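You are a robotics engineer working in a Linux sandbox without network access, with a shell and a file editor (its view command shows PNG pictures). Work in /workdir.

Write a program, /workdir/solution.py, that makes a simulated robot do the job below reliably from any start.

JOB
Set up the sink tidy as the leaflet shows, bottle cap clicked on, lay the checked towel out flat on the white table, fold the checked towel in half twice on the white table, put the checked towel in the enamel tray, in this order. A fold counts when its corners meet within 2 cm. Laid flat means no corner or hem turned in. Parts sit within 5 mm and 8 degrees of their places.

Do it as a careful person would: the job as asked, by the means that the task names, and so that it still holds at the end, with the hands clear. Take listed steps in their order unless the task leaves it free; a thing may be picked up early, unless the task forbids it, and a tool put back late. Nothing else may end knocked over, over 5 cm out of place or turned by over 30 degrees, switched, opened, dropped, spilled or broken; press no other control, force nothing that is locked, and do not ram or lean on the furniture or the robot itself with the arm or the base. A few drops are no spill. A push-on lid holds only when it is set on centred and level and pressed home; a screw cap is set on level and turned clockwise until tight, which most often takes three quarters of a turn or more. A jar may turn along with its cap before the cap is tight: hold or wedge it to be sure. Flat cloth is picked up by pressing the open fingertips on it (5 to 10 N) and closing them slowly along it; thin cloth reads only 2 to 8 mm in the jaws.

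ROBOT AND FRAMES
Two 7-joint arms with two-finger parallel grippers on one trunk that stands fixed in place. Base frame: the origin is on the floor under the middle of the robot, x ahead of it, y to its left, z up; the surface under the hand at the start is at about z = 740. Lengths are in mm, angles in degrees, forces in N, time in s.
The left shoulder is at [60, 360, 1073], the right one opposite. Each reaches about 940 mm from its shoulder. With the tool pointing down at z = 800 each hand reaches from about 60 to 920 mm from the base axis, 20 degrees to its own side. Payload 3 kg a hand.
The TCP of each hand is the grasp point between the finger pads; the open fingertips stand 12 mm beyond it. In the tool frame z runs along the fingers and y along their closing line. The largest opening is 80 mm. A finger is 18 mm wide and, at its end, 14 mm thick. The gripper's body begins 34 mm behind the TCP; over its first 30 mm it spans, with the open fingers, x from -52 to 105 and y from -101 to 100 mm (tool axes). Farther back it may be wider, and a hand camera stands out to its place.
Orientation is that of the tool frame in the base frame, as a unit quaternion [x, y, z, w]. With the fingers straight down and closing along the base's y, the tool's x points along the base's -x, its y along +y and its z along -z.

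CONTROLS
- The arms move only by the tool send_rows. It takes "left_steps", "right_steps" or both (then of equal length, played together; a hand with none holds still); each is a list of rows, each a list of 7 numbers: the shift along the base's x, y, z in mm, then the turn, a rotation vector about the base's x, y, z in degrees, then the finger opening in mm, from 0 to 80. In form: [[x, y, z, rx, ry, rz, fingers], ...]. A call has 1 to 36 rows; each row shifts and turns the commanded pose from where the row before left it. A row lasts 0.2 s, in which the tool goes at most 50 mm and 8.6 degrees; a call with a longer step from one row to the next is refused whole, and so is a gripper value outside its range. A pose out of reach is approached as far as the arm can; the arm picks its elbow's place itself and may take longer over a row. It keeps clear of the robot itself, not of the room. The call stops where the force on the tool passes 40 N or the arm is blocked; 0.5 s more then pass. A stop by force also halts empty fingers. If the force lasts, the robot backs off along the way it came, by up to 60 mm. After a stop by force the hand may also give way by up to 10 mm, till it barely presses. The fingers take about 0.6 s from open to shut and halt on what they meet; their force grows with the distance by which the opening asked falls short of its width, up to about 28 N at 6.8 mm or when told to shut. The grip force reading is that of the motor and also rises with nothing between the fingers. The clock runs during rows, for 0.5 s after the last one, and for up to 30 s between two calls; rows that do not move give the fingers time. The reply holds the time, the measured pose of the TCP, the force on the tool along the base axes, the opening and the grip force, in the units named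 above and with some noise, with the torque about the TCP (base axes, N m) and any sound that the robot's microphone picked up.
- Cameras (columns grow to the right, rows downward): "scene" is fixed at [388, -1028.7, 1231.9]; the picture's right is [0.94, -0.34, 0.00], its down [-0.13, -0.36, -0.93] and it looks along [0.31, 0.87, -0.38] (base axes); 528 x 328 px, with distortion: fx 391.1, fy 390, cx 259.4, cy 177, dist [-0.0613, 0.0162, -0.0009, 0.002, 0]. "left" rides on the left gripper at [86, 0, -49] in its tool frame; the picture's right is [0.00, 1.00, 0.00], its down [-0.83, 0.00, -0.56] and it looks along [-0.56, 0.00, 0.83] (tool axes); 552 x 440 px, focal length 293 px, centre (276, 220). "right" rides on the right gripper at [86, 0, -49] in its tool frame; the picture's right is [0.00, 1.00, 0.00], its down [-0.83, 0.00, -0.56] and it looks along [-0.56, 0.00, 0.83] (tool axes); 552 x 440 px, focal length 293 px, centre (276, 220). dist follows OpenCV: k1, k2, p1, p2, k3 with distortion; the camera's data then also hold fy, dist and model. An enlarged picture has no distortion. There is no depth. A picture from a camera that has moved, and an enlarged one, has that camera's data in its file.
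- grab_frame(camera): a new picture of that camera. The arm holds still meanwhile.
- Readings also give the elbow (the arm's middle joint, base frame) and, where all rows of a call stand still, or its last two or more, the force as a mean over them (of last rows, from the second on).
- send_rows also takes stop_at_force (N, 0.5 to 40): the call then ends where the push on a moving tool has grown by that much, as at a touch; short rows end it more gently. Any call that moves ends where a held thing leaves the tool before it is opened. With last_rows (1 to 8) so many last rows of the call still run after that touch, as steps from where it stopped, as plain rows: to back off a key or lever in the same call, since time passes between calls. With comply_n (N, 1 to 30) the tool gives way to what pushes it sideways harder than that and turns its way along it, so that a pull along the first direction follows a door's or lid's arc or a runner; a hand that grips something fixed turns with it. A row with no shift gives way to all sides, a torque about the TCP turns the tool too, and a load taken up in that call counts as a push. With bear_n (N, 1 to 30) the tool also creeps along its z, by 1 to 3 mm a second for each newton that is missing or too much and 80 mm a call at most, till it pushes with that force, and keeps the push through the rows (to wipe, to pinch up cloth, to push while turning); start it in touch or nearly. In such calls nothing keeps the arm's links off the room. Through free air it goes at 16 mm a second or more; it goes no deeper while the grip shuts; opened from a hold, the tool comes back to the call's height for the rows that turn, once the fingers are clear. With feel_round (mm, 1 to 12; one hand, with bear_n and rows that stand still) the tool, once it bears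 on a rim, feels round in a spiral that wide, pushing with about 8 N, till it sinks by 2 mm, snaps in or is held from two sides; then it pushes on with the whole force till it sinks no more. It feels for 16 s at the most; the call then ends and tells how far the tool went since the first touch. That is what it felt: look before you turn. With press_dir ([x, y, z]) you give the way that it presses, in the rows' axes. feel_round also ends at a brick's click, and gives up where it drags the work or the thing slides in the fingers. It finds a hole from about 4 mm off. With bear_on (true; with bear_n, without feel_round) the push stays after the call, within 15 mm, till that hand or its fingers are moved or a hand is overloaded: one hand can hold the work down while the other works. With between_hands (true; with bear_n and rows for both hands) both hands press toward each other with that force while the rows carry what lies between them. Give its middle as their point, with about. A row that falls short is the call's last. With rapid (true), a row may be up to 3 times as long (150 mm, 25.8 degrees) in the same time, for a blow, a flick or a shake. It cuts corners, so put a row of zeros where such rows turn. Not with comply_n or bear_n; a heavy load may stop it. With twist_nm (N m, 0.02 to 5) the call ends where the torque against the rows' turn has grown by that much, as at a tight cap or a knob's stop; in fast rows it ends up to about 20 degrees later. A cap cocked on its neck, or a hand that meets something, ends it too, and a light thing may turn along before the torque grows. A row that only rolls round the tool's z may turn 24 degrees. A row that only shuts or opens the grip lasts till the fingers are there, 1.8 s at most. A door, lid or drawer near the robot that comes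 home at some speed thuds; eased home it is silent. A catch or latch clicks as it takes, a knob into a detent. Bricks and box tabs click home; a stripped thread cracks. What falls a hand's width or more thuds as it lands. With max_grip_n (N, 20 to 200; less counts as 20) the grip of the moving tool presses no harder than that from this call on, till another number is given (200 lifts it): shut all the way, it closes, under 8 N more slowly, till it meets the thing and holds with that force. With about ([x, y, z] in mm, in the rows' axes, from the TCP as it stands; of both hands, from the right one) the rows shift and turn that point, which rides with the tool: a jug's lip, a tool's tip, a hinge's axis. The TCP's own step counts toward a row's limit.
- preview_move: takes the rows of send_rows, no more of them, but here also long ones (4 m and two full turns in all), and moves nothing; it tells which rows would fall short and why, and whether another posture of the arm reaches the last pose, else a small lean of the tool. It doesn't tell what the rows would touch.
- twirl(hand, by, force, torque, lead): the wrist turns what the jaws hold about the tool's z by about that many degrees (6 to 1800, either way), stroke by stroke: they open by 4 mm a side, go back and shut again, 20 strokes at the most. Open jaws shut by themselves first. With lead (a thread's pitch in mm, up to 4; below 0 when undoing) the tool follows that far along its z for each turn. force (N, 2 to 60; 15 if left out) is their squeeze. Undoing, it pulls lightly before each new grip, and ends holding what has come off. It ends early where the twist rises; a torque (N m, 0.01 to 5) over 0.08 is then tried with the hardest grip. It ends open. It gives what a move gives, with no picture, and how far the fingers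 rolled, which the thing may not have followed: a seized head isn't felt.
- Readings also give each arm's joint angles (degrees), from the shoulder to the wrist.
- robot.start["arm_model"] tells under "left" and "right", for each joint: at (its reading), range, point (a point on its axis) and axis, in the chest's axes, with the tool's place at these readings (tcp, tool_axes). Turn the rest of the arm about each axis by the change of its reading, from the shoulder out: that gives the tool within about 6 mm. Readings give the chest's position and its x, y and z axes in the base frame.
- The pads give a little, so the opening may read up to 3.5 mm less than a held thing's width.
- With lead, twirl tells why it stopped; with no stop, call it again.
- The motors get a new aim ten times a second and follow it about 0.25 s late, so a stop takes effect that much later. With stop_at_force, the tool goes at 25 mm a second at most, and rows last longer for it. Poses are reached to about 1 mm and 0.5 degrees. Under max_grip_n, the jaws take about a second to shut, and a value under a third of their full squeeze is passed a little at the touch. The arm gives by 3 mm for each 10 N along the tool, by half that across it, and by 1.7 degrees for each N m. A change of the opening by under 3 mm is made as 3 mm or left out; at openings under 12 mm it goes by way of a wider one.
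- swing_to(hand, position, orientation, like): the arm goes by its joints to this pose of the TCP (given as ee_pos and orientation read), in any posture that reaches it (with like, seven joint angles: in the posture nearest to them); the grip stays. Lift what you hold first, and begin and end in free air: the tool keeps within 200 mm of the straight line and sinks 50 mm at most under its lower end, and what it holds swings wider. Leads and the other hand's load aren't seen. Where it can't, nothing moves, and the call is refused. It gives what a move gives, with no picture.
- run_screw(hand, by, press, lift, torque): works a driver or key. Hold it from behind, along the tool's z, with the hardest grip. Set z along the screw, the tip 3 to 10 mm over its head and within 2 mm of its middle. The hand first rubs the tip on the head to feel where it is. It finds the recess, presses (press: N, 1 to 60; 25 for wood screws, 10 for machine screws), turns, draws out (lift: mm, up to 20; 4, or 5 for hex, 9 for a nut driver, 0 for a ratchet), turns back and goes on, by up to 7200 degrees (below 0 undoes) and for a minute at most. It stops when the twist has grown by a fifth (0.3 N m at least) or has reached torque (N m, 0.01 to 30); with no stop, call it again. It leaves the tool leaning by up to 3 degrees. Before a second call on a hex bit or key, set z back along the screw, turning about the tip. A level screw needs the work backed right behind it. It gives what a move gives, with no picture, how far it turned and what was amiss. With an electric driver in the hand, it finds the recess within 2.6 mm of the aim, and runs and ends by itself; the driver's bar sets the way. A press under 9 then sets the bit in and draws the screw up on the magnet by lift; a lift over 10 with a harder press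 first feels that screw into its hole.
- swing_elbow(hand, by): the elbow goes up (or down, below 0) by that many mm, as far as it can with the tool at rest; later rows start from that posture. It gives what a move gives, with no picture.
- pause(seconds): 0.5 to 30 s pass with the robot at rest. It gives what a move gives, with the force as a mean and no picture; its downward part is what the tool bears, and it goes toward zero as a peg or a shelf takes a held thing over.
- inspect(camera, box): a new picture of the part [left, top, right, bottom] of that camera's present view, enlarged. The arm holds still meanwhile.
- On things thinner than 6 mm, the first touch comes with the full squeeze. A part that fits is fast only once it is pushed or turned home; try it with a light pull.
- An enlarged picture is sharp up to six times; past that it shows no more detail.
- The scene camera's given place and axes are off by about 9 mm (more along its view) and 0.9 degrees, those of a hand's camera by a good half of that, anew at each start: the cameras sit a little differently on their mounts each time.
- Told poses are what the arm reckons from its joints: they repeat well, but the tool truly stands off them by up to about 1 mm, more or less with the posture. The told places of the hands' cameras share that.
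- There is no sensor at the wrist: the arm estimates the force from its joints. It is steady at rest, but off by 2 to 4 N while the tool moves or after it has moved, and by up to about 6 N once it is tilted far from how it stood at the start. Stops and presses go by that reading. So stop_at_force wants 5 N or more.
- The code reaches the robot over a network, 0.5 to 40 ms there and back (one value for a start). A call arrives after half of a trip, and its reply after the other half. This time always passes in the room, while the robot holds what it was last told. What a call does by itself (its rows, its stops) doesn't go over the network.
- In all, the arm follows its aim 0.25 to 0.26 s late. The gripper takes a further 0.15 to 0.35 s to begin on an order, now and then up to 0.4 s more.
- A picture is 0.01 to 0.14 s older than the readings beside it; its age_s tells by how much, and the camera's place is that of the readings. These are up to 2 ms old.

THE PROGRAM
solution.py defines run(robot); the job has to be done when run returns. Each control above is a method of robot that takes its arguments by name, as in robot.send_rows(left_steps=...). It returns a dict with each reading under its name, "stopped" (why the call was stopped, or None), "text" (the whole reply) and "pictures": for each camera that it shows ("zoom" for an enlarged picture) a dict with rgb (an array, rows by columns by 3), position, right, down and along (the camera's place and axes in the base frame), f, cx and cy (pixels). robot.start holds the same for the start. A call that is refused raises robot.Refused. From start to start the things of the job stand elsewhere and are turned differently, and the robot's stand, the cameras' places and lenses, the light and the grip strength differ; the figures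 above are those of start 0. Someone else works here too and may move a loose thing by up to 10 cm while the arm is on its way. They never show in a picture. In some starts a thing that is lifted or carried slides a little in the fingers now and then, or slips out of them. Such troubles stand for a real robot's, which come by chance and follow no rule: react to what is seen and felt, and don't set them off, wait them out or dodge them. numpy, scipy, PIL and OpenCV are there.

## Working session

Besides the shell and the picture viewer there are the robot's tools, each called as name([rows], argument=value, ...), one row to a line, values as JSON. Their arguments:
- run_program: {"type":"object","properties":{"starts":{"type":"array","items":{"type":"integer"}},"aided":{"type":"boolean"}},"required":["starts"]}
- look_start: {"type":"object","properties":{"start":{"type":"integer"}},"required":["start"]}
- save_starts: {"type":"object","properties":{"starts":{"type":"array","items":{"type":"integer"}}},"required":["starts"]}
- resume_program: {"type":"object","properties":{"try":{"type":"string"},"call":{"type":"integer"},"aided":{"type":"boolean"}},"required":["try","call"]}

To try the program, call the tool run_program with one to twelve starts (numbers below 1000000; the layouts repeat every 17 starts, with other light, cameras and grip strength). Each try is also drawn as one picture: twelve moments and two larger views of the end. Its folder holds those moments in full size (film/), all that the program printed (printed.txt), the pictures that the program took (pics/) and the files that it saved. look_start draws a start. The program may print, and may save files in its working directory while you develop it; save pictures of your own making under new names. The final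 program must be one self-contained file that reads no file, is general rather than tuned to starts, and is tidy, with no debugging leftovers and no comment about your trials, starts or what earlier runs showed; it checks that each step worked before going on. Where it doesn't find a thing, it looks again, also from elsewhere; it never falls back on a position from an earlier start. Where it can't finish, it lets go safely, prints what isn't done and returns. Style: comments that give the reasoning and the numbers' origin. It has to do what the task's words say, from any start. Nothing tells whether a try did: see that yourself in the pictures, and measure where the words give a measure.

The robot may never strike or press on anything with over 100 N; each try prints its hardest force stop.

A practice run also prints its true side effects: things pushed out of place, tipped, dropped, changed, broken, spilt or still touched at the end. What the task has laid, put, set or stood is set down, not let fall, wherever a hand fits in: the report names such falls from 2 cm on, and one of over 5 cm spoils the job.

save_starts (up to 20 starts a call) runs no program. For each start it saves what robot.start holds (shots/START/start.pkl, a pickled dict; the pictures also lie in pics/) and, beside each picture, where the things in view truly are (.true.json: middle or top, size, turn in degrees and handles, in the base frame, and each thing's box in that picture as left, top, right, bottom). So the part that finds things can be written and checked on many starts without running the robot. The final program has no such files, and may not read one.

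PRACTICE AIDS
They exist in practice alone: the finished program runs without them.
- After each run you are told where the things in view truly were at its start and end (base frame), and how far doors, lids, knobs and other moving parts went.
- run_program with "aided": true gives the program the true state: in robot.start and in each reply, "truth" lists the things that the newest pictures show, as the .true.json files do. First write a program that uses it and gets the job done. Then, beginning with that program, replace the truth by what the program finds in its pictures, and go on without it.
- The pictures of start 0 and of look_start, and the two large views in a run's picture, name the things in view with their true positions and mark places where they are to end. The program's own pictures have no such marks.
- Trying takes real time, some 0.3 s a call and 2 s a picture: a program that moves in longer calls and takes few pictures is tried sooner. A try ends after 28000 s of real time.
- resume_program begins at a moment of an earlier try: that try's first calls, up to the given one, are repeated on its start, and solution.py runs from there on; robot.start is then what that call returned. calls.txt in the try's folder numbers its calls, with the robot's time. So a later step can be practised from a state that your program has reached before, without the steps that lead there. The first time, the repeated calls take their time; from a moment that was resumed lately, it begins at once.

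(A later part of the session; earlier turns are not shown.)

```bash
cd /workdir; cat dev/h2.py
```

```text
def bear(rig, spots, force, layers=1):
    """spots: hand -> pose; goes down and presses"""
    hands = list(spots)
    at = lambda z: {h: np.r_[spots[h][:2], z, spots[h][3:]] for h in hands}
    rig.move(at(820), {**at(795), 'step': 13})
    zero = {h: rig.force(h)[2] for h in hands}
    rig.move({**at(754 + 2 * layers), 'step': 11})
    done = set(); hist = []
    for k in range(14):
        lack = {h: force - (rig.force(h)[2] - zero[h]) for h in hands}; hist.append([round(float(force - v), 1) for h, v in lack.items()])
        done |= {h for h in hands if lack[h] < 0.5}
        if len(done) == len(hands): break
        rig.move({h: rig.aim[h] - np.r_[0, 0, np.clip((lack[h] + 0.5) / 3.8, 0.6, 2.5), 0, 0, 0] for h in hands if h not in done})
    log('   bear', hist[-2:], [round(rig.aim[h][2], 1) for h in hands], [rig.state[h + '_torque'] for h in hands])
    return {h: rig.aim[h][2] for h in hands}
def approach(rig, spots, opening):
    rig.grip.update({h: opening for h in spots})
    if 'right' in spots: rig.go('right', leaned('right', np.r_[spots['right'][:2], 980, spots['right'][3:]])); rig.unwind('right')
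    else: rig.go('right', pose((480, -380), 1060, 45))
    rig.move({h: np.r_[rig.aim[h][:2], max(rig.aim[h][2], 940), rig.aim[h][3:]] for h in spots}, {h: leaned(h, np.r_[g[:2], 940, g[3:]]) for h, g in spots.items()})
    for h in spots: rig.unwind(h)
def take(rig, spots, opening, force, tag, layers=1, inward=None):
    approach(rig, spots, opening); hands = list(spots)
    for k in range(3):
        z = bear(rig, spots, force, layers)
        rig.jaws(hands, [0], max_grip_n=20)
        rig.move({**{h: rig.aim[h] + [0, 0, 20, 0, 0, 0] for h in hands}, 'step': 10}, max_grip_n=200)
        log('   held', tag, [rig.width(h) for h in hands])
        miss = [h for h in hands if rig.width(h) <= 0.9]
        if not miss: return z
        print('miss', tag, end='; ')
        rig.shift(hands, (0, 0, -16), 9); rig.jaws(hands, [opening])
        for h in miss: spots[h][:2] += 7 * unit(inward - spots[h][:2])
        rig.shift(hands, (0, 0, 60))
    raise GiveUp('miss ' + tag)
def up(rig, hands): rig.shift(hands, (0, 0, 30), 15); rig.shift(hands, (0, 0, 150))
def to_z(rig, z, gap, step=4): rig.move({**{h: np.r_[rig.aim[h][:2], z[h] + gap, rig.aim[h][3:]] for h in z}, 'step': step})
def overview(rig, xy, name, height=2, distance=470):
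    rig.grip.update(left=80, right=80)
    rig.go('left', pose((440, 620), 1020, -45))
    rig.go('right', viewpoint('right', np.r_[xy, TABLE], distance, 180, (22, 14, 30, 6), {}))
    for h in HANDS: rig.unwind(h)
    c = Cloth(see(rig, 'right', name), height); t = tw(rig, name)
    log('   cloth', c.area, c.checks, c.whole, c.size.round(), round(c.turn), [c.corner(*s).tolist() for s in ((-1, -1), (1, -1), (1, 1), (-1, 1))])
    return c, t
def state(c): t = TRUTH['checked towel']; return f"{t['lies_open']} z{t['top_z']:.0f} a{c.area // 1000} n{c.checks}"
def spread4(t): return round(max(np.linalg.norm(a - b) for a in t for b in t))
def slide(rig, to):
    t = W['tray']; p = t[:2] + 116 * heading(t[3]); h = 'left'; rig.grip[h] = 24
    travel(rig, h, pose(p, 900, t[3] + 90)); rig.unwind(h)
    rig.move({h: pose(p, 800, t[3] + 90)}, {h: pose(p, 766, t[3] + 90), 'step': 17})
    rig.jaws([h], [0]); rig.shift([h], (*(to - t[:2]), 0), 22)
    rig.jaws([h], [24]); rig.shift([h], (0, 0, 200)); see(rig, h, ''); log('   tray', W['tray'], to, t[3])
def pair(xy, z, half, turn, step, roll=0, pitch=0):
    d = half * heading(turn)
    return {'left': leaned('left', pose(xy + d, z, turn - 180, pitch, -roll)), 'right': leaned('right', pose(xy - d, z, turn, pitch, roll)), 'step': step}
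SIDES = (('left', 1), ('right', -1))
def far_spots(c, flap): return {h: pose(c.spot_along(c.corner(1, side) - flap * c.ahead, side * c.left, 40), 750, c.turn - side * 90) for h, side in SIDES}
def draw_near(rig, c):
    G = far_spots(c, 26)
    need = next(d for d in range(0, 300, 5) if all(in_reach(h, G[h] - [d - 12, 0, 0, 0, 0, 0]) for h in G))
    if need <= 12: return False
    p = (c.corner(-1, 1) + c.corner(-1, -1)) / 2 + 60 * c.ahead; h = 'right'
    approach(rig, {h: pose(p, 760, c.turn)}, 70)
    rig.move({h: pose(p, 810, c.turn)}, {h: pose(p, 760, c.turn), 'step': 15}); rig.jaws([h], [0], max_grip_n=20)
    rig.move({h: pose(p - [need + 5, 0], 766, c.turn), 'step': 15}); print('near', need, rig.width(h), end=' '); rig.jaws([h], [60], max_grip_n=200); up(rig, [h])
    return True
def spread(rig, c, hem, yc, V, front):
    """the far hem ends at x = hem"""
    flap = V['flap']; G = far_spots(c, flap)
    z = take(rig, G, 40, 7, 'corner', 1, c.middle)
    half = max(170, np.linalg.norm(G['left'][:2] - G['right'][:2]) / 2 - 10)
    two = lambda x, z, step: pair(np.array([x, yc]), z, half, 90, step)
    rig.shift(HANDS, (-20, 0, 50), 20)
    first, stop = front - 15, hem - flap
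    rig.move(two(560, 1120, 30)); half = 205; rig.move(two(560, 1120, 12), stop_at_force=10)
    pull = lambda: (rig.force('right')[1] - rig.force('left')[1]) / 2
    hist = []
    for half in range(220, 256, 5):
        rig.move(two(560, 1120, 5)); hist.append(round(float(pull()), 1))
        if hist[-1] - min(hist) > 3: break
    log('   stretch', half, hist); half -= 4; rev = V['rev']
    rig.move(two(first, 1110, 25), two(first, 1030, 20), two(stop - 100, 825, 22), two(stop, 762 + rev, 12), two(stop - rev, 759, 6))
    to_z(rig, z, V['gap']); rig.jaws(HANDS, [44], max_grip_n=20)
    if V['pull']: rig.shift(HANDS, (V['pull'], 0, 0), 8)
    up(rig, HANDS)
def smooth(rig, c, end, way, wide=5, inset=13):
    G = {h: leaned(h, pose(c.corner(end, side) - inset * end * c.ahead - 14 * side * c.left, 750, 0 if end > 0 else -side * 90)) for h, side in SIDES}
    approach(rig, G, 0); bear(rig, G, 4)
    rig.move({**{h: rig.aim[h] + np.r_[way * end * c.ahead + side * wide * c.left, 0, 0, 0, 0] for h, side in SIDES}, 'step': 8})
    up(rig, HANDS)
def release(rig, z, kind, v):
    if kind == 'push': to_z(rig, z, 12); rig.jaws(HANDS, [24]); rig.shift(HANDS, (*(18 * v), 4), 8)
    if kind == 'wipe': to_z(rig, z, 12); rig.jaws(HANDS, [40]); rig.shift(HANDS, (*(65 * v), 4), 8)
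    if kind == 'open': to_z(rig, z, 10); rig.jaws(HANDS, [80])
    up(rig, HANDS)
def rel(t, b): return ((t - t.mean(0))[:, :2] @ np.c_[heading(b), heading(b + 90)]).round().astype(int).tolist()
def towel(rig, V):
    front = TRUTH['white table']['top'][0] - 365; near = np.clip(380, front + 35, front + 60)
    left = max([rect(W['tidy'], (156, 110), W['tidy'][3])[:, 1].max()] + [W[k][1] + 30 for k in SEAT])
    yc = max(left + 345, 100)
    home = W['tray'].copy()
    rig.go('left', pose((480, 420), 1080, 0))
    views = orbit(rig, 'right', W['tidy'][:3] + [0, 0, 32], 240, 4, ''); fit('tidy', W['tidy'], views, others('tidy'), (0, 1, 3), (16, 9, 4, 2.5, 2, 2), MOUNT['right'])
    rig.go('right', pose((480, -380), 1060, 45))
    need = yc + 290 - rect(home, (235, 320), home[3])[:, 1].min()
    if need > 0: slide(rig, home[:2] + [0, need])
    c, t = overview(rig, np.array(TRUTH['checked towel']['corners']).mean(0)[:2], 'pleated')
    if draw_near(rig, c): c, t = overview(rig, c.middle - [60, 0], 'pleated')
    mid = np.array([near + 172, yc])
    spread(rig, c, near + 335, yc, V, front)
    c, t = overview(rig, mid, 'pass'); print('pass', V['name'], state(c), end='; ')
    for end, way in V['drags']:
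        smooth(rig, c, end, way, 5, 13 if end > 0 else max(13, front + way + 20 - c.corner(-1, 1)[0], front + way + 20 - c.corner(-1, -1)[0], 375 + way - c.corner(-1, 1)[0]))
        c, t = overview(rig, c.middle + [end * way, 0], 'drag'); print('drag', end, state(c), end='; ')
    print()
    if c.area < 160000: return
    f, n = (c.corner(1, 1) + c.corner(1, -1)) / 2, (c.corner(-1, 1) + c.corner(-1, -1)) / 2
    u = unit(f - n); a = bearing(u); f, n = c.spot_along(f, u, 50), c.spot_along(n, -u, 50)
    log('   middles', f.round(1), n.round(1), (t[1] + t[2])[:2] / 2, (t[0] + t[3])[:2] / 2)
    half = np.linalg.norm(f - n) / 2; m = (f + n) / 2
    z = take(rig, {'left': pose(f, 870, a - 180), 'right': pose(n, 870, a)}, 50, 9, 'middle1', 1, m)
    x = near + 172; y0 = yc - 150; row = lambda y, z, step: pair(np.array([x, y]), z, half, 0, step)
    rig.move(pair(m, 830, half, a, 15), pair(m, 1030, half, a, 20), row(y0 - 25, 1030, 15)); snap(rig, 'scene'); t = tw(rig, 'hang1'); print('hang', t[3] - t[0], t[2] - t[1], end=' ')
    rig.move(row(y0 - 20, 1005, 12), row(y0 + 20, 985, 12), row(y0 + 205, 790, 15), row(y0 + 245, 768, 8))
    release(rig, z, V['rel1'], heading(90))
    c, t = overview(rig, np.array([x, y0 + 128]), 'fold1', 3, 450); print('FOLD1', V['rel1'], (t[3] - t[0])[:2], (t[2] - t[1])[:2], state(c))
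    if c.area < 70000: return
    for k in range(2):
        t = t.astype(float); off = {'right': (t[3] - t[0])[:2], 'left': (t[2] - t[1])[:2]}
        if max(np.linalg.norm(o) for o in off.values()) < 5: break
        if V['adj'] > 0:
            G = {'right': leaned('right', pose(t[0, :2] + [16, 16], 752, 90)), 'left': leaned('left', pose(t[1, :2] + [-16, 16], 752, -90))}
            approach(rig, G, 0); bear(rig, G, V['adj'], 2)
            rig.move({**{h: rig.aim[h] + np.r_[off[h], 0, 0, 0, 0] for h in HANDS}, 'step': 4}); up(rig, HANDS)
        else:
            h = 'right'; G = {h: pose((t[0, :2] + t[1, :2]) / 2 + [0, 14], 752, 90)}; rig.go('left', pose((440, 620), 1020, -45))
            approach(rig, G, 34); z = bear(rig, G, 6, 2); rig.jaws([h], [0], max_grip_n=20); rig.shift([h], (0, 0, 8), 4); print('w', rig.width(h), end=' ')
            rig.shift([h], (*(off['right'] + off['left']) / 2, 0), 4); to_z(rig, z, 0.5); rig.jaws([h], [34]); up(rig, [h])
        t0 = t; c, t = overview(rig, np.array([x, y0 + 128]), 'adjusted', 3, 450); print('  adj', V['adj'], (t[3] - t[0])[:2], (t[2] - t[1])[:2], 'bottom', (t - t0)[2:, :2].ravel().astype(int), end='')
    print()
    l, r = (c.corner(1, 1) + c.corner(-1, 1)) / 2, (c.corner(1, -1) + c.corner(-1, -1)) / 2
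    v = unit(l - r); a = bearing(v); u = heading(a - 90); l, r = l + V['off'] * u, r + V['off'] * u
    l = c.spot_along(l, v, 80, 20); r = c.spot_along(r, -v, 80, 14)
    half = np.linalg.norm(l - r) / 2; m = (l + r) / 2; P = -12
    z = take(rig, {'left': pose(l, 870, a - 180, P), 'right': pose(r, 870, a, P)}, 80, V['f2'], 'middle2', 2, m)
    b = home[3] + 90; v = heading(b + 90); last = home[:2] - (home[1] - min(max(left + 290, 150), home[1] - 170)) / v[1] * v; last[0] = np.clip(last[0], max(front + 175, 470), 640)
    row = lambda s, z, step: pair(last + s * v, z, half, b, step, 0, P)
    rig.move(pair(m, 830, half, a, 15, 0, P)); see(rig, 'right', 'lifted'); see(rig, 'left', 'lifted')
    rig.move(pair(m, 950, half, a, 20, 0, P), row(-200, 950, 18)); snap(rig, 'scene', 'hang2'); t = tw(rig, 'hang2'); print('hang', t[:, 2] - t[:, 2].min(), end=' ')
    rig.move(row(-195, 900, 12), row(-150, 875, 12), row(-75, 795, 13), row(-30, 775, 8)); snap(rig, 'scene', 'laid2'); t = tw(rig, 'laid2'); print('laid', spread4(t), end=' ')
    release(rig, z, V['rel2'], v)
    c, t = overview(rig, last - 86 * v, 'fold2', 6, 340); print('FOLD2', V['rel2'], spread4(t), rel(t, b), state(c))
    if spread4(t) > 60: return
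    rig.go('right', pose((480, -380), 1060, 45))
    if need > 0: slide(rig, home[:2])
    h = 'left'; u = heading(c.turn); w = heading(c.turn + 90); p = c.middle + 86 * w; p = p + c.edge(p, w) * w
    pin = V['pin']; G = {h: pose(p - pin * w + 30 * w, 870, c.turn, 0, 4)}
    approach(rig, G, 60); z = bear(rig, G, 8, 4); see(rig, h, 'pinned')
    steps = [[*(-3 * w), 0, 0, 0, 0, 60.0 - 6 * k] for k in range(1, 11)]
    rig.call('send_rows', left_steps=[[float(x) for x in r] for r in steps] + [[0.0] * 7] * 3); rig.aim[h][:2] -= 30 * w; rig.grip[h] = 0
    rig.shift([h], (0, 0, 45), 10); see(rig, h, 'regrip'); print('regrip', pin, rig.width(h), spread4(tw(rig, 'regrip')), end=' ')
    t = W['tray']; b = t[3] + 90; v = heading(b + 90)
    rig.move({h: pose(t[:2] - 117 * v, 815, b), 'step': 12}, {h: pose(t[:2] + 40 * v, 810, b), 'step': 12}, {h: pose(t[:2] + 66 * v, 772, b), 'step': 8})
    snap(rig, 'scene', 'hang3'); rig.jaws([h], [50]); up(rig, [h])
    rig.go(h, viewpoint(h, t[:3], 340, 0, (20, 12, 4), {})); c = Cloth(see(rig, h, 'loaded'), 8); t = tw(rig, 'loaded'); print('LOADED', spread4(t), rel(t, b), state(c))
TIDYX = [501, 646, 609, 547, 568, 578, 513, 502, 617, 607, 581, 556, 569, 422, 651, 461, 671]
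ORDER = [1, 4, 7, 12, 13, 15, 0, 3, 6, 8, 9, 11, 16, 2, 5, 10, 14]
def run(robot):
    rig = Rig(robot); truth(rig)
    try:
        rig.move({'left': pose((540, 380), 1120, 0, 20), 'right': pose((520, -340), 1120, 0, 20)})
        see(rig, 'right', ''); see(rig, 'left', '')
        rig.move({'left': pose((660, 260), 1100, 0, 12), 'right': pose((680, -340), 1100, 0, 12)})
        see(rig, 'right', ''); see(rig, 'left', '')
        k = ORDER.index(TIDYX.index(int(W['tidy'][0])))
        V = {'rel1': 'push', 'rel2': ('wipe', 'open', 'push')[k // 2 % 3], 'off': 0, 'f2': 18, 'pin': (30, 40)[k % 2], 'adj': (4, 2, 0)[k % 3]}
        V.update(dict(name='B', flap=26, rev=22, gap=2, pull=0, drags=[(1, 35)]))
        towel(rig, V)
    except GiveUp as e: print('GAVE UP', e)
```

```bash
cd /workdir; cat src/c1_shapes.py src/c2_view.py src/c4_cloth.py src/d_plan.py src/z_dbg.py
```

```text
# A thing's place is (x, y, z of its foot, yaw, pitch, roll). Round things are given by their outline
# (radius, height) from the foot up, the others by length, width and height.
PROFILES = {
    'cup': [(26.8, 0), (26.8, 66)],
    'brush': [(19.5, 0), (20, 16), (21, 34), (18, 37), (9, 46), (9, 72), (14.7, 84), (14.5, 95), (11, 100), (4, 101)],
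    'bottle': [(26.3, 0), (26.5, 83.5), (10.7, 100), (10.7, 114)],
    'cap': [(14.4, 0), (14.6, 13), (13, 17), (4.5, 19), (4.5, 27)]}
BLOCKS = {'tidy': (156, 110, 32), 'sponge': (84, 22.4, 57.4), 'tray': (232, 316, 26)}
HOLES, HOLE_RADIUS = ((-39, -16), (39, -16)), 28.0
CUP_BORE = 25.7
SLOT, SLOT_SIZE = (0, 36), (88, 25.5)
LEAFLET_LEAN = 0.5  # mm back for each mm up


def axes_of(place):
    return Rotation.from_euler('ZYX', place[3:], degrees=True).as_matrix()


def to_base(place, points):
    return points @ axes_of(place).T + place[:3]


def to_own(place, points):
    return (points - place[:3]) @ axes_of(place)


def grid(xs, ys, zs):
    return np.array(np.meshgrid(xs, ys, zs)).reshape(3, -1).T


def circle(count):
    return heading(np.arange(count) * 360 / count).T


def distance_to(name, place, points):
    """Signed distances of points from a thing."""
    x, y, up = np.moveaxis(to_own(place, points), -1, 0)
    if name in PROFILES:
        outline = np.array(PROFILES[name], float)
        chain = np.vstack([[0, 0], outline, [0, outline[-1, 1]]])
        out = np.hypot(x, y)
        gaps = []
        for (r, h), (dr, dh) in zip(chain, np.diff(chain, axis=0)):
            share = np.clip(((out - r) * dr + (up - h) * dh) / (dr * dr + dh * dh), 0, 1)
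            gaps.append(np.hypot(out - r - share * dr, up - h - share * dh))
        inside = out < np.interp(up, outline[:, 1], outline[:, 0], left=0, right=0)
        return np.min(gaps, axis=0) * np.where(inside, -1, 1)
    if name == 'leaflet':  # its place is the middle of its lower edge; an A3 sheet
        beyond = np.array([np.abs(x) - 210, (LEAFLET_LEAN * up - y) * 0.9, up - 265])
    else:
        length, width, top = BLOCKS[name]
        beyond = np.array([np.abs(x) - length / 2, np.abs(y) - width / 2, np.abs(up - top / 2) - top / 2])
    return np.linalg.norm(np.maximum(beyond, 0), axis=0) + np.minimum(beyond.max(axis=0), 0)


def line_edge(start, end, margin):
    """Rows of (point, direction) along a straight edge, its ends left out."""
    start, end = np.array(start, float), np.array(end, float)
    length = np.linalg.norm(end - start)
    way = (end - start) / length
    return [np.r_[start + s * way, way] for s in np.arange(margin, length - margin + 0.1, max(3, length / 40))]


def ring_edge(middle, radius, height, directions):
    return [np.r_[middle + radius * d, height, -d[1], d[0], 0] for d in directions]


def frame_edges(middle, size, height):
    corners = [np.r_[np.add(middle, np.multiply(size, sign) / 2), height]
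               for sign in ((-1, -1), (1, -1), (1, 1), (-1, 1))]
    return [row for k in range(4) for row in line_edge(corners[k - 1], corners[k], 4)]


def block_outline(size, eye, margin):
    """The edges of a box between a face that the eye sees and one that it does not."""
    middle, half = np.array([0, 0, size[2] / 2]), np.array(size) / 2
    rows = []
    for along, a, b in ((0, 1, 2), (1, 2, 0), (2, 0, 1)):
        for sign_a, sign_b in ((-1, -1), (-1, 1), (1, -1), (1, 1)):
            if (sign_a * (eye - middle)[a] > half[a]) != (sign_b * (eye - middle)[b] > half[b]):
                ends = np.tile(half, (2, 1))
                ends[:, [a, b]] *= sign_a, sign_b
                ends[0, along] *= -1
                rows += line_edge(*(ends + middle), margin)
    return rows


def round_outline(profile, eye):
    """Where the lines of sight graze a turned thing: on its flanks, and on the rings where flanks meet."""
    outline = np.array(profile, float)
    steps = np.diff(outline, axis=0)
    normals = np.vstack([[0, -1], [unit(np.array([dh, -dr])) for dr, dh in steps], [0, 1]])
    rows = []
    for start, step, (out, up) in zip(outline, steps, normals[1:]):
        count = int(np.ceil(np.linalg.norm(step) / 4))
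        for radius, height in start + np.outer((np.arange(count) + 0.5) / count, step):
            cosine = (radius - up * (eye[2] - height) / out) / max(np.hypot(*eye[:2]), 1e-6)
            for side in (-1, 1) if abs(cosine) < 1 else ():
                d = heading(bearing(eye) + side * np.degrees(np.arccos(cosine)))
                rows.append(np.r_[radius * d, height, unit(np.r_[step[0] * d, step[1]])])
    for k, (radius, height) in enumerate(outline):
        around = circle(int(radius * 2.2))
        seen = [out * (around @ eye[:2] - radius) + up * (eye[2] - height) > 0 for out, up in normals[k:k + 2]]
        if normals[k + 1, 1] > normals[k, 1]:
            rows += ring_edge(np.zeros(2), radius, height, around[seen[0] != seen[1]])
    return rows


def edges_of(name, eye):
    """Rows of (point, direction), in the thing's frame, of the edges that show from the eye."""
    if name == 'tidy':
        length, width, top = BLOCKS[name]
        rows = frame_edges((0, 0), (length, width), top) + frame_edges(SLOT, SLOT_SIZE, top)
        rows += [row for hole in HOLES for row in ring_edge(np.array(hole), HOLE_RADIUS, top, circle(48))]
    elif name in BLOCKS:
        rows = block_outline(BLOCKS[name], eye, 25 if name == 'tray' else 5)
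    else:
        rows = round_outline(PROFILES[name], eye)
    if name == 'cup':  # the rim's inner edge shows far better than its outer one
        top = PROFILES[name][-1][1]
        rows = [row for row in rows if row[2] < top] + ring_edge(np.zeros(2), CUP_BORE, top, circle(60))
    return np.array(rows)
class View:
    """A picture of a hand's camera."""

    def __init__(self, picture, opening, mount):
        self.rgb = picture['rgb'].astype(np.float32)
        self.focal, self.centre = picture['f'], np.array([picture['cx'], picture['cy']]) - 0.5
        self.told_eye = np.array(picture['position'], float)
        self.told_axes = np.array([picture['right'], picture['down'], picture['along']], float).T
        self.tone = np.log(cv2.GaussianBlur(self.rgb, (0, 0), 0.7) + 40)
        self.colours = {}
        self.correct(mount)
        self.free = self.outside_fingers(opening)

    def correct(self, mount):
        """The mount is the camera's true shift (mm) and turn (degrees) from its told place, in its own axes."""
        self.eye = self.told_eye + self.told_axes @ mount[:3]
        self.axes = self.told_axes @ Rotation.from_rotvec(mount[3:], degrees=True).as_matrix()

    def project(self, points):
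        seen = (points - self.eye) @ self.axes
        return seen[..., :2] / np.maximum(seen[..., 2:], 1) * self.focal + self.centre

    def rays(self, pixels):
        return np.c_[(pixels - self.centre) / self.focal, np.ones(len(pixels))] @ self.axes.T

    def outside_fingers(self, opening):
        free = np.ones(self.rgb.shape[:2], np.float32)
        free[:3] = free[-3:] = free[:, :3] = free[:, -3:] = 0
        for side in (-1, 1):
            finger = np.vstack([grid([-11, 11], side * (opening / 2 + np.array([-1.5, 17])), [13, -12]),
                                grid([-14, 14], side * (opening / 2 + np.array([6, 42])), [-36])])
            hull = self.project(((finger - CAMERA_AT) @ CAMERA_AXES) @ self.told_axes.T + self.told_eye)
            cv2.fillConvexPoly(free, cv2.convexHull(hull.astype(np.int32)), 0)
        return free

    def shows(self, points, things):
        """Which points are in the picture, and hidden neither by the fingers nor by the things."""
        shown = sample(self.free, self.project(points)[None])[0] > 0.99
        toward = self.eye - points
        toward /= np.linalg.norm(toward, axis=1, keepdims=True)
        sight = points[:, None] + toward[:, None] * np.arange(7, 150, 5)[:, None]
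        for name, (place, margin) in things.items():
            shown &= distance_to(name, place, sight).min(axis=1) > margin
        return shown

    def colour(self, name):
        """How much each pixel has the named colour (0 to 1), with the table taken as white."""
        if name not in self.colours:
            smooth = cv2.GaussianBlur(self.rgb, (0, 0), 0.6)
            bright = smooth.sum(axis=2)
            white = np.median(smooth[bright >= np.percentile(bright, 70)], axis=0)
            red, green, blue = np.moveaxis(smooth / white, -1, 0)
            total = red + green + blue + 0.08
            excess = {'red': np.minimum(red - green - 0.13 * total, red - green - 2 * (green - blue)) / total * 8,
                      'blue': ((blue - red) / total - 0.04) * 20}[name]
            self.colours[name] = np.clip(excess + 0.5, 0, 1).astype(np.float32)
        return self.colours[name]

    def contrast(self, pixels, normals):
        """How sharply the colour changes across the normals, at the pixels."""
        return np.linalg.norm(sample(self.tone, pixels + 0.6 * normals) - sample(self.tone, pixels - 0.6 * normals),
                              axis=-1)


def sample(image, pixels):
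    pixels = pixels.astype(np.float32)
    return cv2.remap(image, pixels[..., 0], pixels[..., 1], cv2.INTER_LINEAR)


def match_edges(view, name, place, others, span):
    """Pairs the thing's edge points with the picture's edges. A wide span looks for one shift of the whole
    outline, a narrow one searches across each edge. Gives rows of (own point, pixel, normal, contrast)."""
    edges = edges_of(name, to_own(place, view.eye))
    points = to_base(place, edges[:, :3])
    shown = view.shows(points, {**{other: (at, 2.0) for other, at in others.items()}, name: (place, -0.8)})
    if shown.sum() < 8:
        return np.empty((0, 8))
    edges, points = edges[shown], points[shown]
    pixels = view.project(points)
    along = view.project(points + edges[:, 3:] @ axes_of(place).T) - pixels
    along /= np.linalg.norm(along, axis=1, keepdims=True) + 1e-9
    normals = along[:, ::-1] * [1, -1]
    if span > 6:
        shifts = grid(*[np.arange(-span, span + 1)] * 2, [0])[:, :2]
        score = np.sqrt(view.contrast(pixels[:, None] + shifts, normals[:, None])).mean(axis=0)
        return np.c_[edges[:, :3], pixels + shifts[score.argmax()], normals, np.ones(len(pixels))]
    offsets = np.arange(-span - 0.5, span + 0.6, 0.5)
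    across = pixels[:, None] + offsets[:, None] * normals[:, None]
    contrast = sum(view.contrast(across + k * along[:, None], normals[:, None]) for k in (-1.2, 0, 1.2)) / 3
    before, at, after = contrast[:, :-2], contrast[:, 1:-1], contrast[:, 2:]
    peaks = np.where((at > before) & (at >= after), at * np.exp(-(offsets[1:-1] / span) ** 2), 0)
    best = np.arange(len(peaks)), peaks.argmax(axis=1)
    fine = 0.25 * (before - after)[best] / np.minimum((before - 2 * at + after)[best], -1e-6)
    found = pixels + (offsets[1:-1][best[1]] + np.clip(fine, -0.3, 0.3))[:, None] * normals
    return np.c_[edges[:, :3], found, normals, np.where(peaks[best] > 0, at[best], 0)]


def fit(name, place, views, others, free, spans=(9, 4, 2.5, 2), mount=None):
    """Fits the free components of a thing's place to the edges in the views, and the camera's mount if one
    is given (it is changed in place). Gives the place and the share of the outline that was met."""
    place, free = place.copy(), list(free)
    for span in spans:
        matches = [match_edges(view, name, place, others, span) for view in views]
        weights = np.minimum(np.concatenate(matches)[:, 7] / 0.25, 1)
        if len(weights) < 15:
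            return place, 0.0
        first = place[free]

        def misses(values):
            place[free] = values[:len(free)]
            if mount is not None:
                mount[:] = values[len(free):]
                for view in views:
                    view.correct(mount)
            return np.concatenate([((view.project(to_base(place, m[:, :3])) - m[:, 3:5]) * m[:, 5:7]).sum(axis=1)
                                   for view, m in zip(views, matches)])

        def cost(values):
            miss = misses(values)
            # The small terms hold what the pictures leave open; mounts are off by about 3 mm and 0.3 degrees.
            return np.r_[weights * miss / (1 + (miss / (0.25 * span)) ** 2) ** 0.25,
                         (values[:len(free)] - first) * 0.02,
                         values[len(free):] / np.repeat([3, 0.3], 3) if mount is not None else []]

        miss = misses(least_squares(cost, np.r_[first, mount if mount is not None else []], max_nfev=15).x)
    return place, float(np.mean((np.abs(miss) < 1.3) & (weights > 0.25)))
class Cloth:
    """The towel's outline on the table, as a map with one cell for each mm."""
    ORIGIN, SHAPE = np.array([150, -450]), (900, 1250)

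    def __init__(self, view, height=2):
        cells = np.dstack([*(np.indices(self.SHAPE) + self.ORIGIN[:, None, None]), np.full(self.SHAPE, TABLE + height)])
        pixels = view.project(cells)
        self.seen = sample(view.free, pixels) > 0.99
        red = ((sample(view.colour('red'), pixels) > 0.5) & self.seen).astype(np.uint8)
        red = cv2.morphologyEx(red, cv2.MORPH_OPEN, np.ones((3, 3), np.uint8))
        # The pale stripes between the red checks are 12 mm wide.
        whole = cv2.morphologyEx(red, cv2.MORPH_CLOSE, cv2.getStructuringElement(cv2.MORPH_ELLIPSE, (31, 31)))
        outlines = cv2.findContours(whole, cv2.RETR_EXTERNAL, cv2.CHAIN_APPROX_NONE)[0]
        self.mask = np.zeros(self.SHAPE, np.uint8)
        self.area = 0
        if outlines:
            outline = max(outlines, key=cv2.contourArea)
            cv2.fillPoly(self.mask, [outline], 1)
            self.area = int(self.mask.sum())
            self.outline = (outline[:, 0, ::-1] + self.ORIGIN).astype(float)
            self.middle = np.array(ndimage.center_of_mass(self.mask)) + self.ORIGIN
            self.checks = cv2.connectedComponents(red & self.mask)[0] - 1
            self.whole = self.seen[cv2.dilate(self.mask, np.ones((7, 7), np.uint8)) > 0].all()
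            self.turn = wrap(-cv2.minAreaRect(outline)[2], 0, 90)
            self.ahead, self.left = heading(self.turn), heading(self.turn + 90)
            self.size = np.ptp(self.outline @ np.c_[self.ahead, self.left], axis=0)

    def corner(self, ahead, left):
        """The corner on the far (1) or near (-1), and the left (1) or right (-1) side."""
        return self.outline[np.argmax(self.outline @ (ahead * self.ahead + left * self.left))]

    def covers(self, points):
        cells = np.clip(np.round(points - self.ORIGIN).astype(int), 0, np.subtract(self.SHAPE, 1))
        return self.mask[cells[..., 0], cells[..., 1]] > 0

    def edge(self, near, outward):
        """How far the cloth reaches beyond a point near its edge (below 0: it ends before the point)."""
        steps = np.arange(-70, 70)
        on = self.covers(near + np.outer(steps, outward))
        return steps[on][-1] if on.any() else steps[0]

    def spot_along(self, near, outward, opening, inset=10):
        """Where fingers that close along the edge stand with both tips on the cloth."""
        along = np.array([-outward[1], outward[0]])
        reach = min(self.edge(near + side * (opening / 2 + 2) * along, outward) for side in (-1, 0, 1))
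        return near + (reach - inset) * outward
def hand_points(opening):
    """Points on the lower side of the fingers, the body, the camera and the wrist, in the tool frame."""
    half = opening / 2
    return np.vstack([
        grid([-9, 0, 9], [-half - 14, -half, half, half + 14], [12]),
        grid([-10, 10], [-half - 26, half + 26], [-14]),
        grid(np.linspace(-42, 36, 7), np.linspace(-101, 101, 17), [-34]),
        grid([-52, 36], np.linspace(-104, 104, 9), [-64, -110]),
        grid(np.linspace(48, 105, 6), [-20, 0, 20], [-34, -64]),
        *[np.c_[62 * circle(12), np.full(12, z)] for z in (-150, -200, -250)]])


def clearance(poses, points, things):
    """The least distance of tool-frame points from the things, for each of the poses."""
    poses = np.atleast_2d(poses)
    turned = (Rotation.from_euler('ZYX', poses[:, 3:], degrees=True) * FINGERS_DOWN).as_matrix()
    placed = np.einsum('nij,pj->npi', turned, points) + poses[:, None, :3]
    return np.min([placed[..., 2].min(axis=1) * 0 + 999] + [distance_to(name, place, placed).min(axis=1) for name, place in things.items()], axis=0)


def in_reach(hand, at):
    """The elbow must be neither stretched nor folded up, and the last joint off its stops."""
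    return 250 < np.linalg.norm(wrist_of(hand, at)) < 704 and abs(at[3] - middle_yaw(hand, at)) < 160


def leaned(hand, at):
    """The pose, with the fingers tipped toward or away from the shoulder as far as reaching it takes."""
    turn = heading(bearing(at[:2] - SHOULDER[hand]) - at[3])
    for lean in sorted(range(-40, 41, 4), key=abs):
        tipped = at + np.r_[0, 0, 0, 0, -lean * turn[0], lean * turn[1]]
        if in_reach(hand, tipped):
            return tipped
    return at


def viewpoint(hand, target, distance, yaw, pitches, things):
    """A pose whose camera has the target in the middle of the part of its picture that is above the fingers."""
    sight = CAMERA_AT + distance * CAMERA_AXES @ unit(np.array([0, -0.22, 1]))
    for pitch in pitches:
        at = pose((0, 0), 0, yaw, pitch)
        at[:3] = target - attitude(at).apply(sight)
        if in_reach(hand, at) and clearance(at, hand_points(80), things)[0] > 18:
            return at
    return None
import pickle
def log(*a):
    with open('log.txt', 'a') as f: print(*a, file=f)
class Dbg:
    n = 0
def snap(rig, cam, name=''):
    rep = rig.call('grab_frame', camera=cam)
    Dbg.n += 1
    if name: pickle.dump({'pic': rep['pictures'][cam], 'truth': rep.get('truth'), 'state': {k: v for k, v in rig.state.items() if k not in ('pictures', 'arm_model')}}, open(f'{Dbg.n:03d}_{name}.pkl', 'wb'))
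    return rep['pictures'][cam]
TRUTH = {}
def truth(rig):
    TRUTH.update({t['name']: t for t in rig.state.get('truth') or []})
    return TRUTH
def tw(rig, tag=''):
    t = truth(rig)['checked towel']
    log(f"  [{rig.state['time_s']:.0f}] towel {tag}", np.array(t['own_corners']).astype(int).tolist(), t['top_z'], t['lies_open'])
    return np.array(t['own_corners'])
def say(rig, tag, hands=HANDS):
    log(f"[{rig.state['time_s']:.0f}] {tag}:", '; '.join(f"{h[0]} p={rig.measured(h)[:3].round(1).tolist()} F={rig.force(h).tolist()} w={rig.width(h)}" for h in hands))
def rect(c, s, yaw):
    u, v = heading(yaw), heading(yaw + 90)
    return np.array([np.array(c[:2]) + i * s[0] / 2 * u + j * s[1] / 2 * v for i, j in ((-1, -1), (1, -1), (1, 1), (-1, 1))])
def near_far(c):
    c = c[:, :2]; o = np.argsort(c[:, 0]); n = c[o[:2]]; f = c[o[2:]]
    n = n[np.argsort(n[:, 1])]; f = f[np.argsort(f[:, 1])]
    return n[0], f[0], f[1], n[1]
```

```bash
cd /workdir; cat dev/h0.py dev/lib.py dev/pk.py dev/mk.sh dev/res.sh; ls runs/023_start1 runs/023_start7; for s in runs/023*; do echo $s; head -c 900 $s/printed.txt; done
```

```text
NAMES = {'tidy': 'sink tidy', 'sponge': 'dish sponge', 'cup': 'brush cup', 'brush': 'pot brush', 'bottle': 'soap bottle', 'cap': 'bottle cap', 'tray': 'enamel tray', 'leaflet': 'sink tidy leaflet'}
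W = {}
def see(rig, hand, tag):
    view = View(snap(rig, hand, tag), rig.width(hand), MOUNT[hand])
    for k, n in NAMES.items():
        for t in rig.state['truth']:
            if t['name'] != n: continue
            p = np.array([*t['centre'][:2], t['foot_top_z'][0], t['yaw'], 0, 0], float)
            if k == 'leaflet': p[:2] -= 96 * heading(p[3] + 90)
            if k in W and np.linalg.norm(p[:2] - W[k][:2]) > 6 and not tag.startswith(k): log('   MOVED', k, W[k], p, tag)
            if t['tilt'] > 2: log('   TILT', k, t['tilt'], tag)
            W[k] = p
    truth(rig)
    return view
MOUNT = {h: np.zeros(6) for h in HANDS}
SEAT = {'sponge': (0, 36, 6), 'cup': (-39, -16, 6), 'brush': (-39, -16, 10), 'bottle': (39, -16, 6), 'cap': (39, -16, 106)}
GRIP = {'sponge': (54, 45, 36), 'cup': (62, 76, 64), 'brush': (90, 56, 44), 'bottle': (112, 48, 40), 'cap': (16, 54, 44)}
ENTRY = {'sponge': 32, 'cup': 32, 'brush': 72, 'bottle': 32, 'cap': 120}
def seat(name):
    t = W['tidy']; x, y, z = SEAT[name]
    return np.r_[t[:2] + x * heading(t[3]) + y * heading(t[3] + 90), TABLE + z, t[3], 0, 0]
def others(*names): return {k: v for k, v in W.items() if k not in names}
def plan(name):
    h = 'right'; src, dst = W[name], seat(name); height, wide, narrow = GRIP[name]
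    flat = name == 'sponge'
    def best(place, opening, yaws, rolls, pitch, along):
        xy = place[:2] + along * heading(place[3]); mid = middle_yaw(h, xy)
        P = np.array([pose(xy, place[2] + height, wrap(place[3] + y, mid), pitch, r) for y in yaws for r in rolls])
        c = np.minimum(clearance(P, hand_points(opening), others(name)), 16)
        ok = np.array([in_reach(h, p) and in_reach(h, p + [0, 0, 130, 0, 0, 0]) for p in P])
        off = np.abs(P[:, 3] - mid)
        s = np.where(ok, c, -999) - np.abs(P[:, 3] - mid + 30) / 60 - np.maximum(off - 145, 0) / 3 - np.abs(P[:, 5]) / 4
        if flat: s -= np.abs(wrap(P[:, 3] - place[3], 0, 180)) / 5
        return s.max(), P[s.argmax()], c[s.argmax()]
    plans = []
    around = np.arange(0, 360, 10)
    for pitch in (0, 12, -12, 22, 32):
        for along in (0, -22, 22) if flat else (0,):
            for yaw in (0, 180) if flat else around if name == 'bottle' else (None,):
                if yaw is None: a, b = best(src, wide, around, [0], pitch, 0), best(dst, narrow, around, [0], pitch, 0)
                else:
                    a = best(src, wide, yaw + np.array([0, -10, 10, -20, 20] if flat else [0]), (0, -9, 9, -18, 18) if flat else [0], pitch, along)
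                    b = best(dst, narrow, [yaw], [0], pitch, along)
                plans.append((min(a[0], b[0]) + 0.2 * max(a[0], b[0]) - abs(pitch) * 0.2 - abs(along) / 8, a[1], b[1], a[2], b[2], along))
    best = max(plans, key=lambda p: p[0])
    log('  plan', name, np.round(best[1]), np.round(best[2]), np.round(best[3:], 1))
    return best[1:3]
def travel(rig, hand, goal, load=None, skip=(), step=45):
    start = rig.aim[hand]; pts = hand_points(max(rig.grip[hand], 40))
    if load is not None: pts = np.vstack([pts, load])
    for z in np.arange(max(start[2], goal[2]), 1200, 15):
        a, b = start.copy(), goal.copy(); a[2] = b[2] = z
        way = np.linspace(a, b, 14)
        if clearance(way[1:-1], pts, others(*skip)).min() > (6 if load is not None else 20): break
    return rig.move({hand: a, 'step': step}, {hand: b, 'step': step}, {hand: goal, 'step': step})
def orbit(rig, hand, target, distance, count, tag, pitches=(0, 15, -12, 30, 42), spread=135):
    c = [viewpoint(hand, target, distance, y, pitches, W) for y in middle_yaw(hand, target) + np.arange(-spread, spread + 1, 15)]
    c = [p for p in c if p is not None]
    idx = np.unique(np.linspace(0, len(c) - 1, count).round().astype(int))
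    if abs(c[-1][3] - rig.aim[hand][3]) < abs(c[0][3] - rig.aim[hand][3]): idx = idx[::-1]
    rig.grip[hand] = 80; views = []
    for i in idx: travel(rig, hand, c[i]); rig.unwind(hand); views.append(see(rig, hand, tag))
    return views
def assemble(rig):
    h = 'right'
    V = orbit(rig, h, W['tidy'][:3] + [0, 0, 32], 240, 4, 'tidy_orbit'); fit('tidy', W['tidy'], V, others('tidy'), (0, 1, 3), (16, 9, 4, 2.5, 2, 2), MOUNT[h])
    for name in SEAT:
        orbit(rig, h, W[name][:3] + [0, 0, 40], 230, 3, name + '_orbit', (-12, 0, 15, 30, 42) if name == 'bottle' else (0, 15, -12, 30, 42), 120)
        A, B = plan(name); height, wide, narrow = GRIP[name]
        rig.grip[h] = wide
        travel(rig, h, A + [0, 0, 70, 0, 0, 0]); see(rig, h, name + '_hover')
        if np.linalg.norm(W[name][:2] - A[:2]) > 2:
            A, B = plan(name); travel(rig, h, A + [0, 0, 70, 0, 0, 0])
        rig.move({h: A + [0, 0, 20, 0, 0, 0], 'step': 25}, {h: A, 'step': 10}); see(rig, h, name + '_open')
        rig.jaws([h], [19 if name == 'sponge' else 0]); say(rig, name + ' gripped', [h]); see(rig, h, name + '_shut')
        r = PROFILES[name][0][0] if name in PROFILES else 0
        foot = np.array([[*(r * heading(a)), 0] for a in range(0, 360, 30)]) if r else grid([-42, 0, 42], [-12, 12], [0]) @ Rotation.from_euler('z', W['tidy'][3], degrees=True).as_matrix().T
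        load = attitude(B).inv().apply(foot + np.r_[seat(name)[:2] - B[:2], -height])
        if A[5]: rig.go(h, A + [0, 0, 25, 0, 0, 0], 15)
        over = B.copy(); over[2] = TABLE + ENTRY[name] + 9 + height
        travel(rig, h, over, load, (name,), 30); see(rig, h, name + '_over'); say(rig, 'over', [h])
        err = seat(name) - W[name]; log('   error', err[:2].round(1), round(wrap(err[3])), 'z', W[name][2] - rig.aim[h][2] + height)
        if np.abs(err[:2]).max() > 1.2: B[:2] += err[:2]; over[:2] += err[:2]; rig.go(h, over)
        if name == 'cap':
            rig.go(h, B - [0, 0, 12, 0, 0, 0], 2, stop_at_force=8); say(rig, 'touch', [h])
            st = rig.shift([h], (0, 0, -14), 1.5, stop_at_force=28); say(rig, 'pressed', [h]); log(rig.state['text'][-300:])
        else:
            rig.go(h, B - [0, 0, 3, 0, 0, 0], 4, stop_at_force=8); say(rig, f'in (want {B[2]})', [h])
        see(rig, h, name + '_in')
        rig.jaws([h], [narrow]); rig.go(h, np.r_[rig.aim[h][:2], 945, rig.aim[h][3:]]); see(rig, h, name + '_done')
        err = seat(name) - W[name]; log('   SEATED', name, err[:3].round(1).tolist(), round(wrap(err[3])))
        if np.abs(err[:3]).max() > 3: print('BAD', name, err[:3].round())

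import glob,pickle,os,sys,time
for f in ['a_head']+[os.path.basename(g)[:-3] for g in sorted(glob.glob('/workdir/src/c*.py'))]:
    exec(compile(open(f'/workdir/src/{f}.py').read(),f,'exec'))
np.set_printoptions(precision=2,suppress=True,linewidth=170)
NAMES = {'tidy': 'sink tidy', 'sponge': 'dish sponge', 'cup': 'brush cup', 'brush': 'pot brush', 'bottle': 'soap bottle', 'cap': 'bottle cap', 'tray': 'enamel tray', 'leaflet': 'sink tidy leaflet'}
def load(pat, mounts=None):
    out=[]
    for f in sorted(glob.glob(pat)):
        d=pickle.load(open(f,'rb')); s=d['state']
        h=min(HANDS,key=lambda h:np.linalg.norm(np.subtract(s[h+'_ee_pos'],d['pic']['position'])))
        v=View(d['pic'],s[h+'_grip_width'],mounts[h] if mounts else np.zeros(6)); v.hand=h; v.file=f; v.state=s; v.T={}; v.truth={t['name']:t for t in d['truth'] or []}
        for k,n in NAMES.items():
            t=v.truth.get(n)
            if t:
                p=np.array([*t['centre'][:2],t['foot_top_z'][0],t['yaw'],0,0],float)
                if k=='leaflet': p[:2]-=96*heading(p[3]+90)
                v.T[k]=p
        out.append(v)
    return out
def draw(v,name,place,others={},zoom=3,size=130):
    e=edges_of(name,to_own(place,v.eye)); P=to_base(place,e[:,:3]); sh=v.shows(P,{**{o:(a,2.0) for o,a in others.items()},name:(place,-0.8)})
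    p=v.project(P); c=(p.min(0)+p.max(0))/2-size/2
    M=np.array([[zoom,0,-c[0]*zoom],[0,zoom,-c[1]*zoom]])
    im=cv2.warpAffine(np.ascontiguousarray((v.rgb*(0.6+0.4*v.free[...,None]))[:,:,::-1]).astype(np.uint8),M,(int(size*zoom),)*2,flags=cv2.INTER_CUBIC)
    for q,s in zip((p-c)*zoom,sh):
        if s: cv2.circle(im,tuple(np.round(q).astype(int)),1,(255,0,255),-1)
    return im
def show(ims,cols):
    ims=list(ims)
    while len(ims)%cols: ims.append(ims[0]*0)
    cv2.imwrite('/workdir/tmp/a.png',np.vstack([np.hstack(ims[i:i+cols]) for i in range(0,len(ims),cols)]))
def mounts_of(run):
    f=run+'/mounts.npy'
    if os.path.exists(f): return dict(zip(HANDS,np.load(f)))
    M={}
    for h,n in (('left','tray'),('right','tidy')):
        V=load(f'{run}/*_{n}_orbit.pkl'); M[h]=np.zeros(6)
        if not V: continue
        T={}; [T.update(v.T) for v in V]
        t0=time.process_time()
        p,q=fit(n,T[n]+[2,-2,0,1,0,0],V,{k:T[k] for k in T if k!=n},(0,1,3),(16,9,4,2.5,2,2),M[h])
        print(run,n,len(V),'err',(p-T[n])[[0,1,3]],'q',round(q,2),'mount',M[h],round(time.process_time()-t0,1))
    np.save(f,[M[h] for h in HANDS]); return M
import sys,glob,pickle,cv2,numpy as np,os
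# usage: pk.py cols scale glob...
cols=int(sys.argv[1]); sc=float(sys.argv[2]); ims=[]
for g in sys.argv[3:]:
  for f in sorted(glob.glob(g)):
    im=pickle.load(open(f,'rb'))['pic']['rgb'][:,:,::-1] if f.endswith('pkl') else cv2.imread(f)
    c=np.zeros((440,552,3),np.uint8); h,w=min(440,im.shape[0]),min(552,im.shape[1]); c[:h,:w]=im[:h,:w]
    c=cv2.resize(c,None,fx=sc,fy=sc,interpolation=cv2.INTER_AREA if sc<1 else cv2.INTER_CUBIC)
    cv2.putText(c,f.split('/')[1][4:]+' '+os.path.basename(f)[:-4],(5,14),0,0.45,(0,255,255),1); ims.append(c)
while len(ims)%cols: ims.append(ims[0]*0)
cv2.imwrite('tmp/a.png',np.vstack([np.hstack(ims[i:i+cols]) for i in range(0,len(ims),cols)]))
#!/bin/bash
cd /workdir; F=""; for a in "$@"; do F="$F dev/$a.py"; done; cat src/a_head.py src/b_rig.py src/c*.py src/d_plan.py src/z_dbg.py $F > solution.py; python3 -m py_compile solution.py; date
#!/bin/sh
grep -E "STOP|SHORT|refused" runs/$1_start*/log.txt | sed 's/runs.\(...\)_start//; s/.log.txt//' | cut -c1-${2:-170}
runs/023_start1:
010_pleated.pkl
011_pleated.pkl
012_pass.pkl
013_drag.pkl
calls.txt
film
film.png
log.txt
pics
printed.txt
solution.py

runs/023_start7:
010_pleated.pkl
011_pass.pkl
012_drag.pkl
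014_fold1.pkl
015_adjusted.pkl
016_adjusted.pkl
017_lifted.pkl
018_lifted.pkl
019_hang2.pkl
020_laid2.pkl
021_fold2.pkl
calls.txt
film
film.png
log.txt
pics
printed.txt
solution.py
runs/023_start1
near 80 2.7 miss corner; pass B 0.91 z768 a162 n135; drag 1 1.0 z753 a96 n81; 
runs/023_start12
pass B 0.92 z770 a164 n139; drag 1 0.96 z758 a172 n140; 
hang [20. -2.  0.] [17. -1. -1.] FOLD1 push [17.  4.] [16. 16.] 0.52 z758 a92 n72
  adj 4 [17.  5.] [16. 16.] bottom [16 16 17 -2]  adj 4 [16.  6.] [15. 17.] bottom [16 16 17 -1]
hang [17. 17.  0. 34.] laid 45 FOLD2 open 50 [[-10, 18], [0, -9], [15, -25], [-4, 16]] 0.28 z774 a46 n43
regrip 40 2.0 50 LOADED 44 [[-14, 10], [12, -1], [9, -17], [-8, 8]] 0.28 z784 a49 n37
runs/023_start13
pass B 0.94 z767 a168 n136; drag 1 0.99 z755 a177 n139; 
hang [49. 11. 17.] [13.  2.  4.] FOLD1 push [13. 13.] [11. 16.] 0.52 z758 a92 n69
  adj 2 [13. 14.] [11. 16.] bottom [11 15 13  1]  adj 2 [12. 14.] [11. 16.] bottom [0 0 0 0]
hang [21. 20.  0. 24.] laid 46 FOLD2 push 47 [[-10, 18], [-7, -7], [11, -24], [5, 13]] 0.29 z770 a48 n45
regrip 30 2.1 47 LOADED 45 [[-12, 11], [3, 4], [6, -20], [3, 5]] 0.28 z786 a44 n38
runs/023_start15
near 55 2.7 pass B 0.88 z766 a160 n135; drag 1 0.98 z748 a175 n140; 
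hang [17. -7.  0.] [21. 14. -1.] FOLD1 push [18.  1.] [21.  8.] 0.52 z756 a91 n73
w 0.0   adj 0 [16.  3.] [21.  7.] bottom [-4 -3  2 -2]w 0.0   adj 0 [16.  2.] [21.  7.] bottom [ 0 -1  0 -1]
hang [17. 19.  0. 31.] laid 49 FOLD2 push 43 [[-9, 13], [0, -5], [16, -22], [-7, 13]] 0.28 z779 a45 n42
regrip 40 3.5 36 LOADED 39 [[-18, -3], [5, 10], [20, -11], [-7, 4]] 0.25 z776 a43 n39
runs/023_start4
pass B 0.94 z760 a168 n140; drag 1 0.99 z747 a176 n140; 
hang [20. -1. -2.] [18.  7.  7.] FOLD1 push [19.  1.] [18. 14.] 0.53 z757 a92 n74
  adj 2 [18.  1.] [17. 13.] bottom [1 1 2 0]  adj 2 [18.  2.] [17. 14.] bottom [16 14 15 -5]
hang [35. 36.  0. 30.] laid 63 FOLD2 wipe 62 [[-21, 15], [0, 3], [27, -26], [-6, 7]] 0.29 z766 a48 n37
runs/023_start7
pass B 0.92 z768 a165 n135; drag 1 1.0 z749 a177 n140; 
hang [ 31.  -8. -20.] [28. 14.  2.] FOLD1 push [ 29. -17.] [28.  9.] 0.53 z758 a93 n81
w 2.4   adj 0 [-14.  19.] [41. 14.] bottom [-1  0  2 -1]w 1.9   adj 0 [-34.  26.] [40. 15.] bottom [-1  0  1 -1]
hang [45.  3. 11.  0.] laid 83 FOLD2 open 82 [[-27, 37], [20, -31], [-1, -17], [8, 11]] 0.26 z782 a44 n44
```

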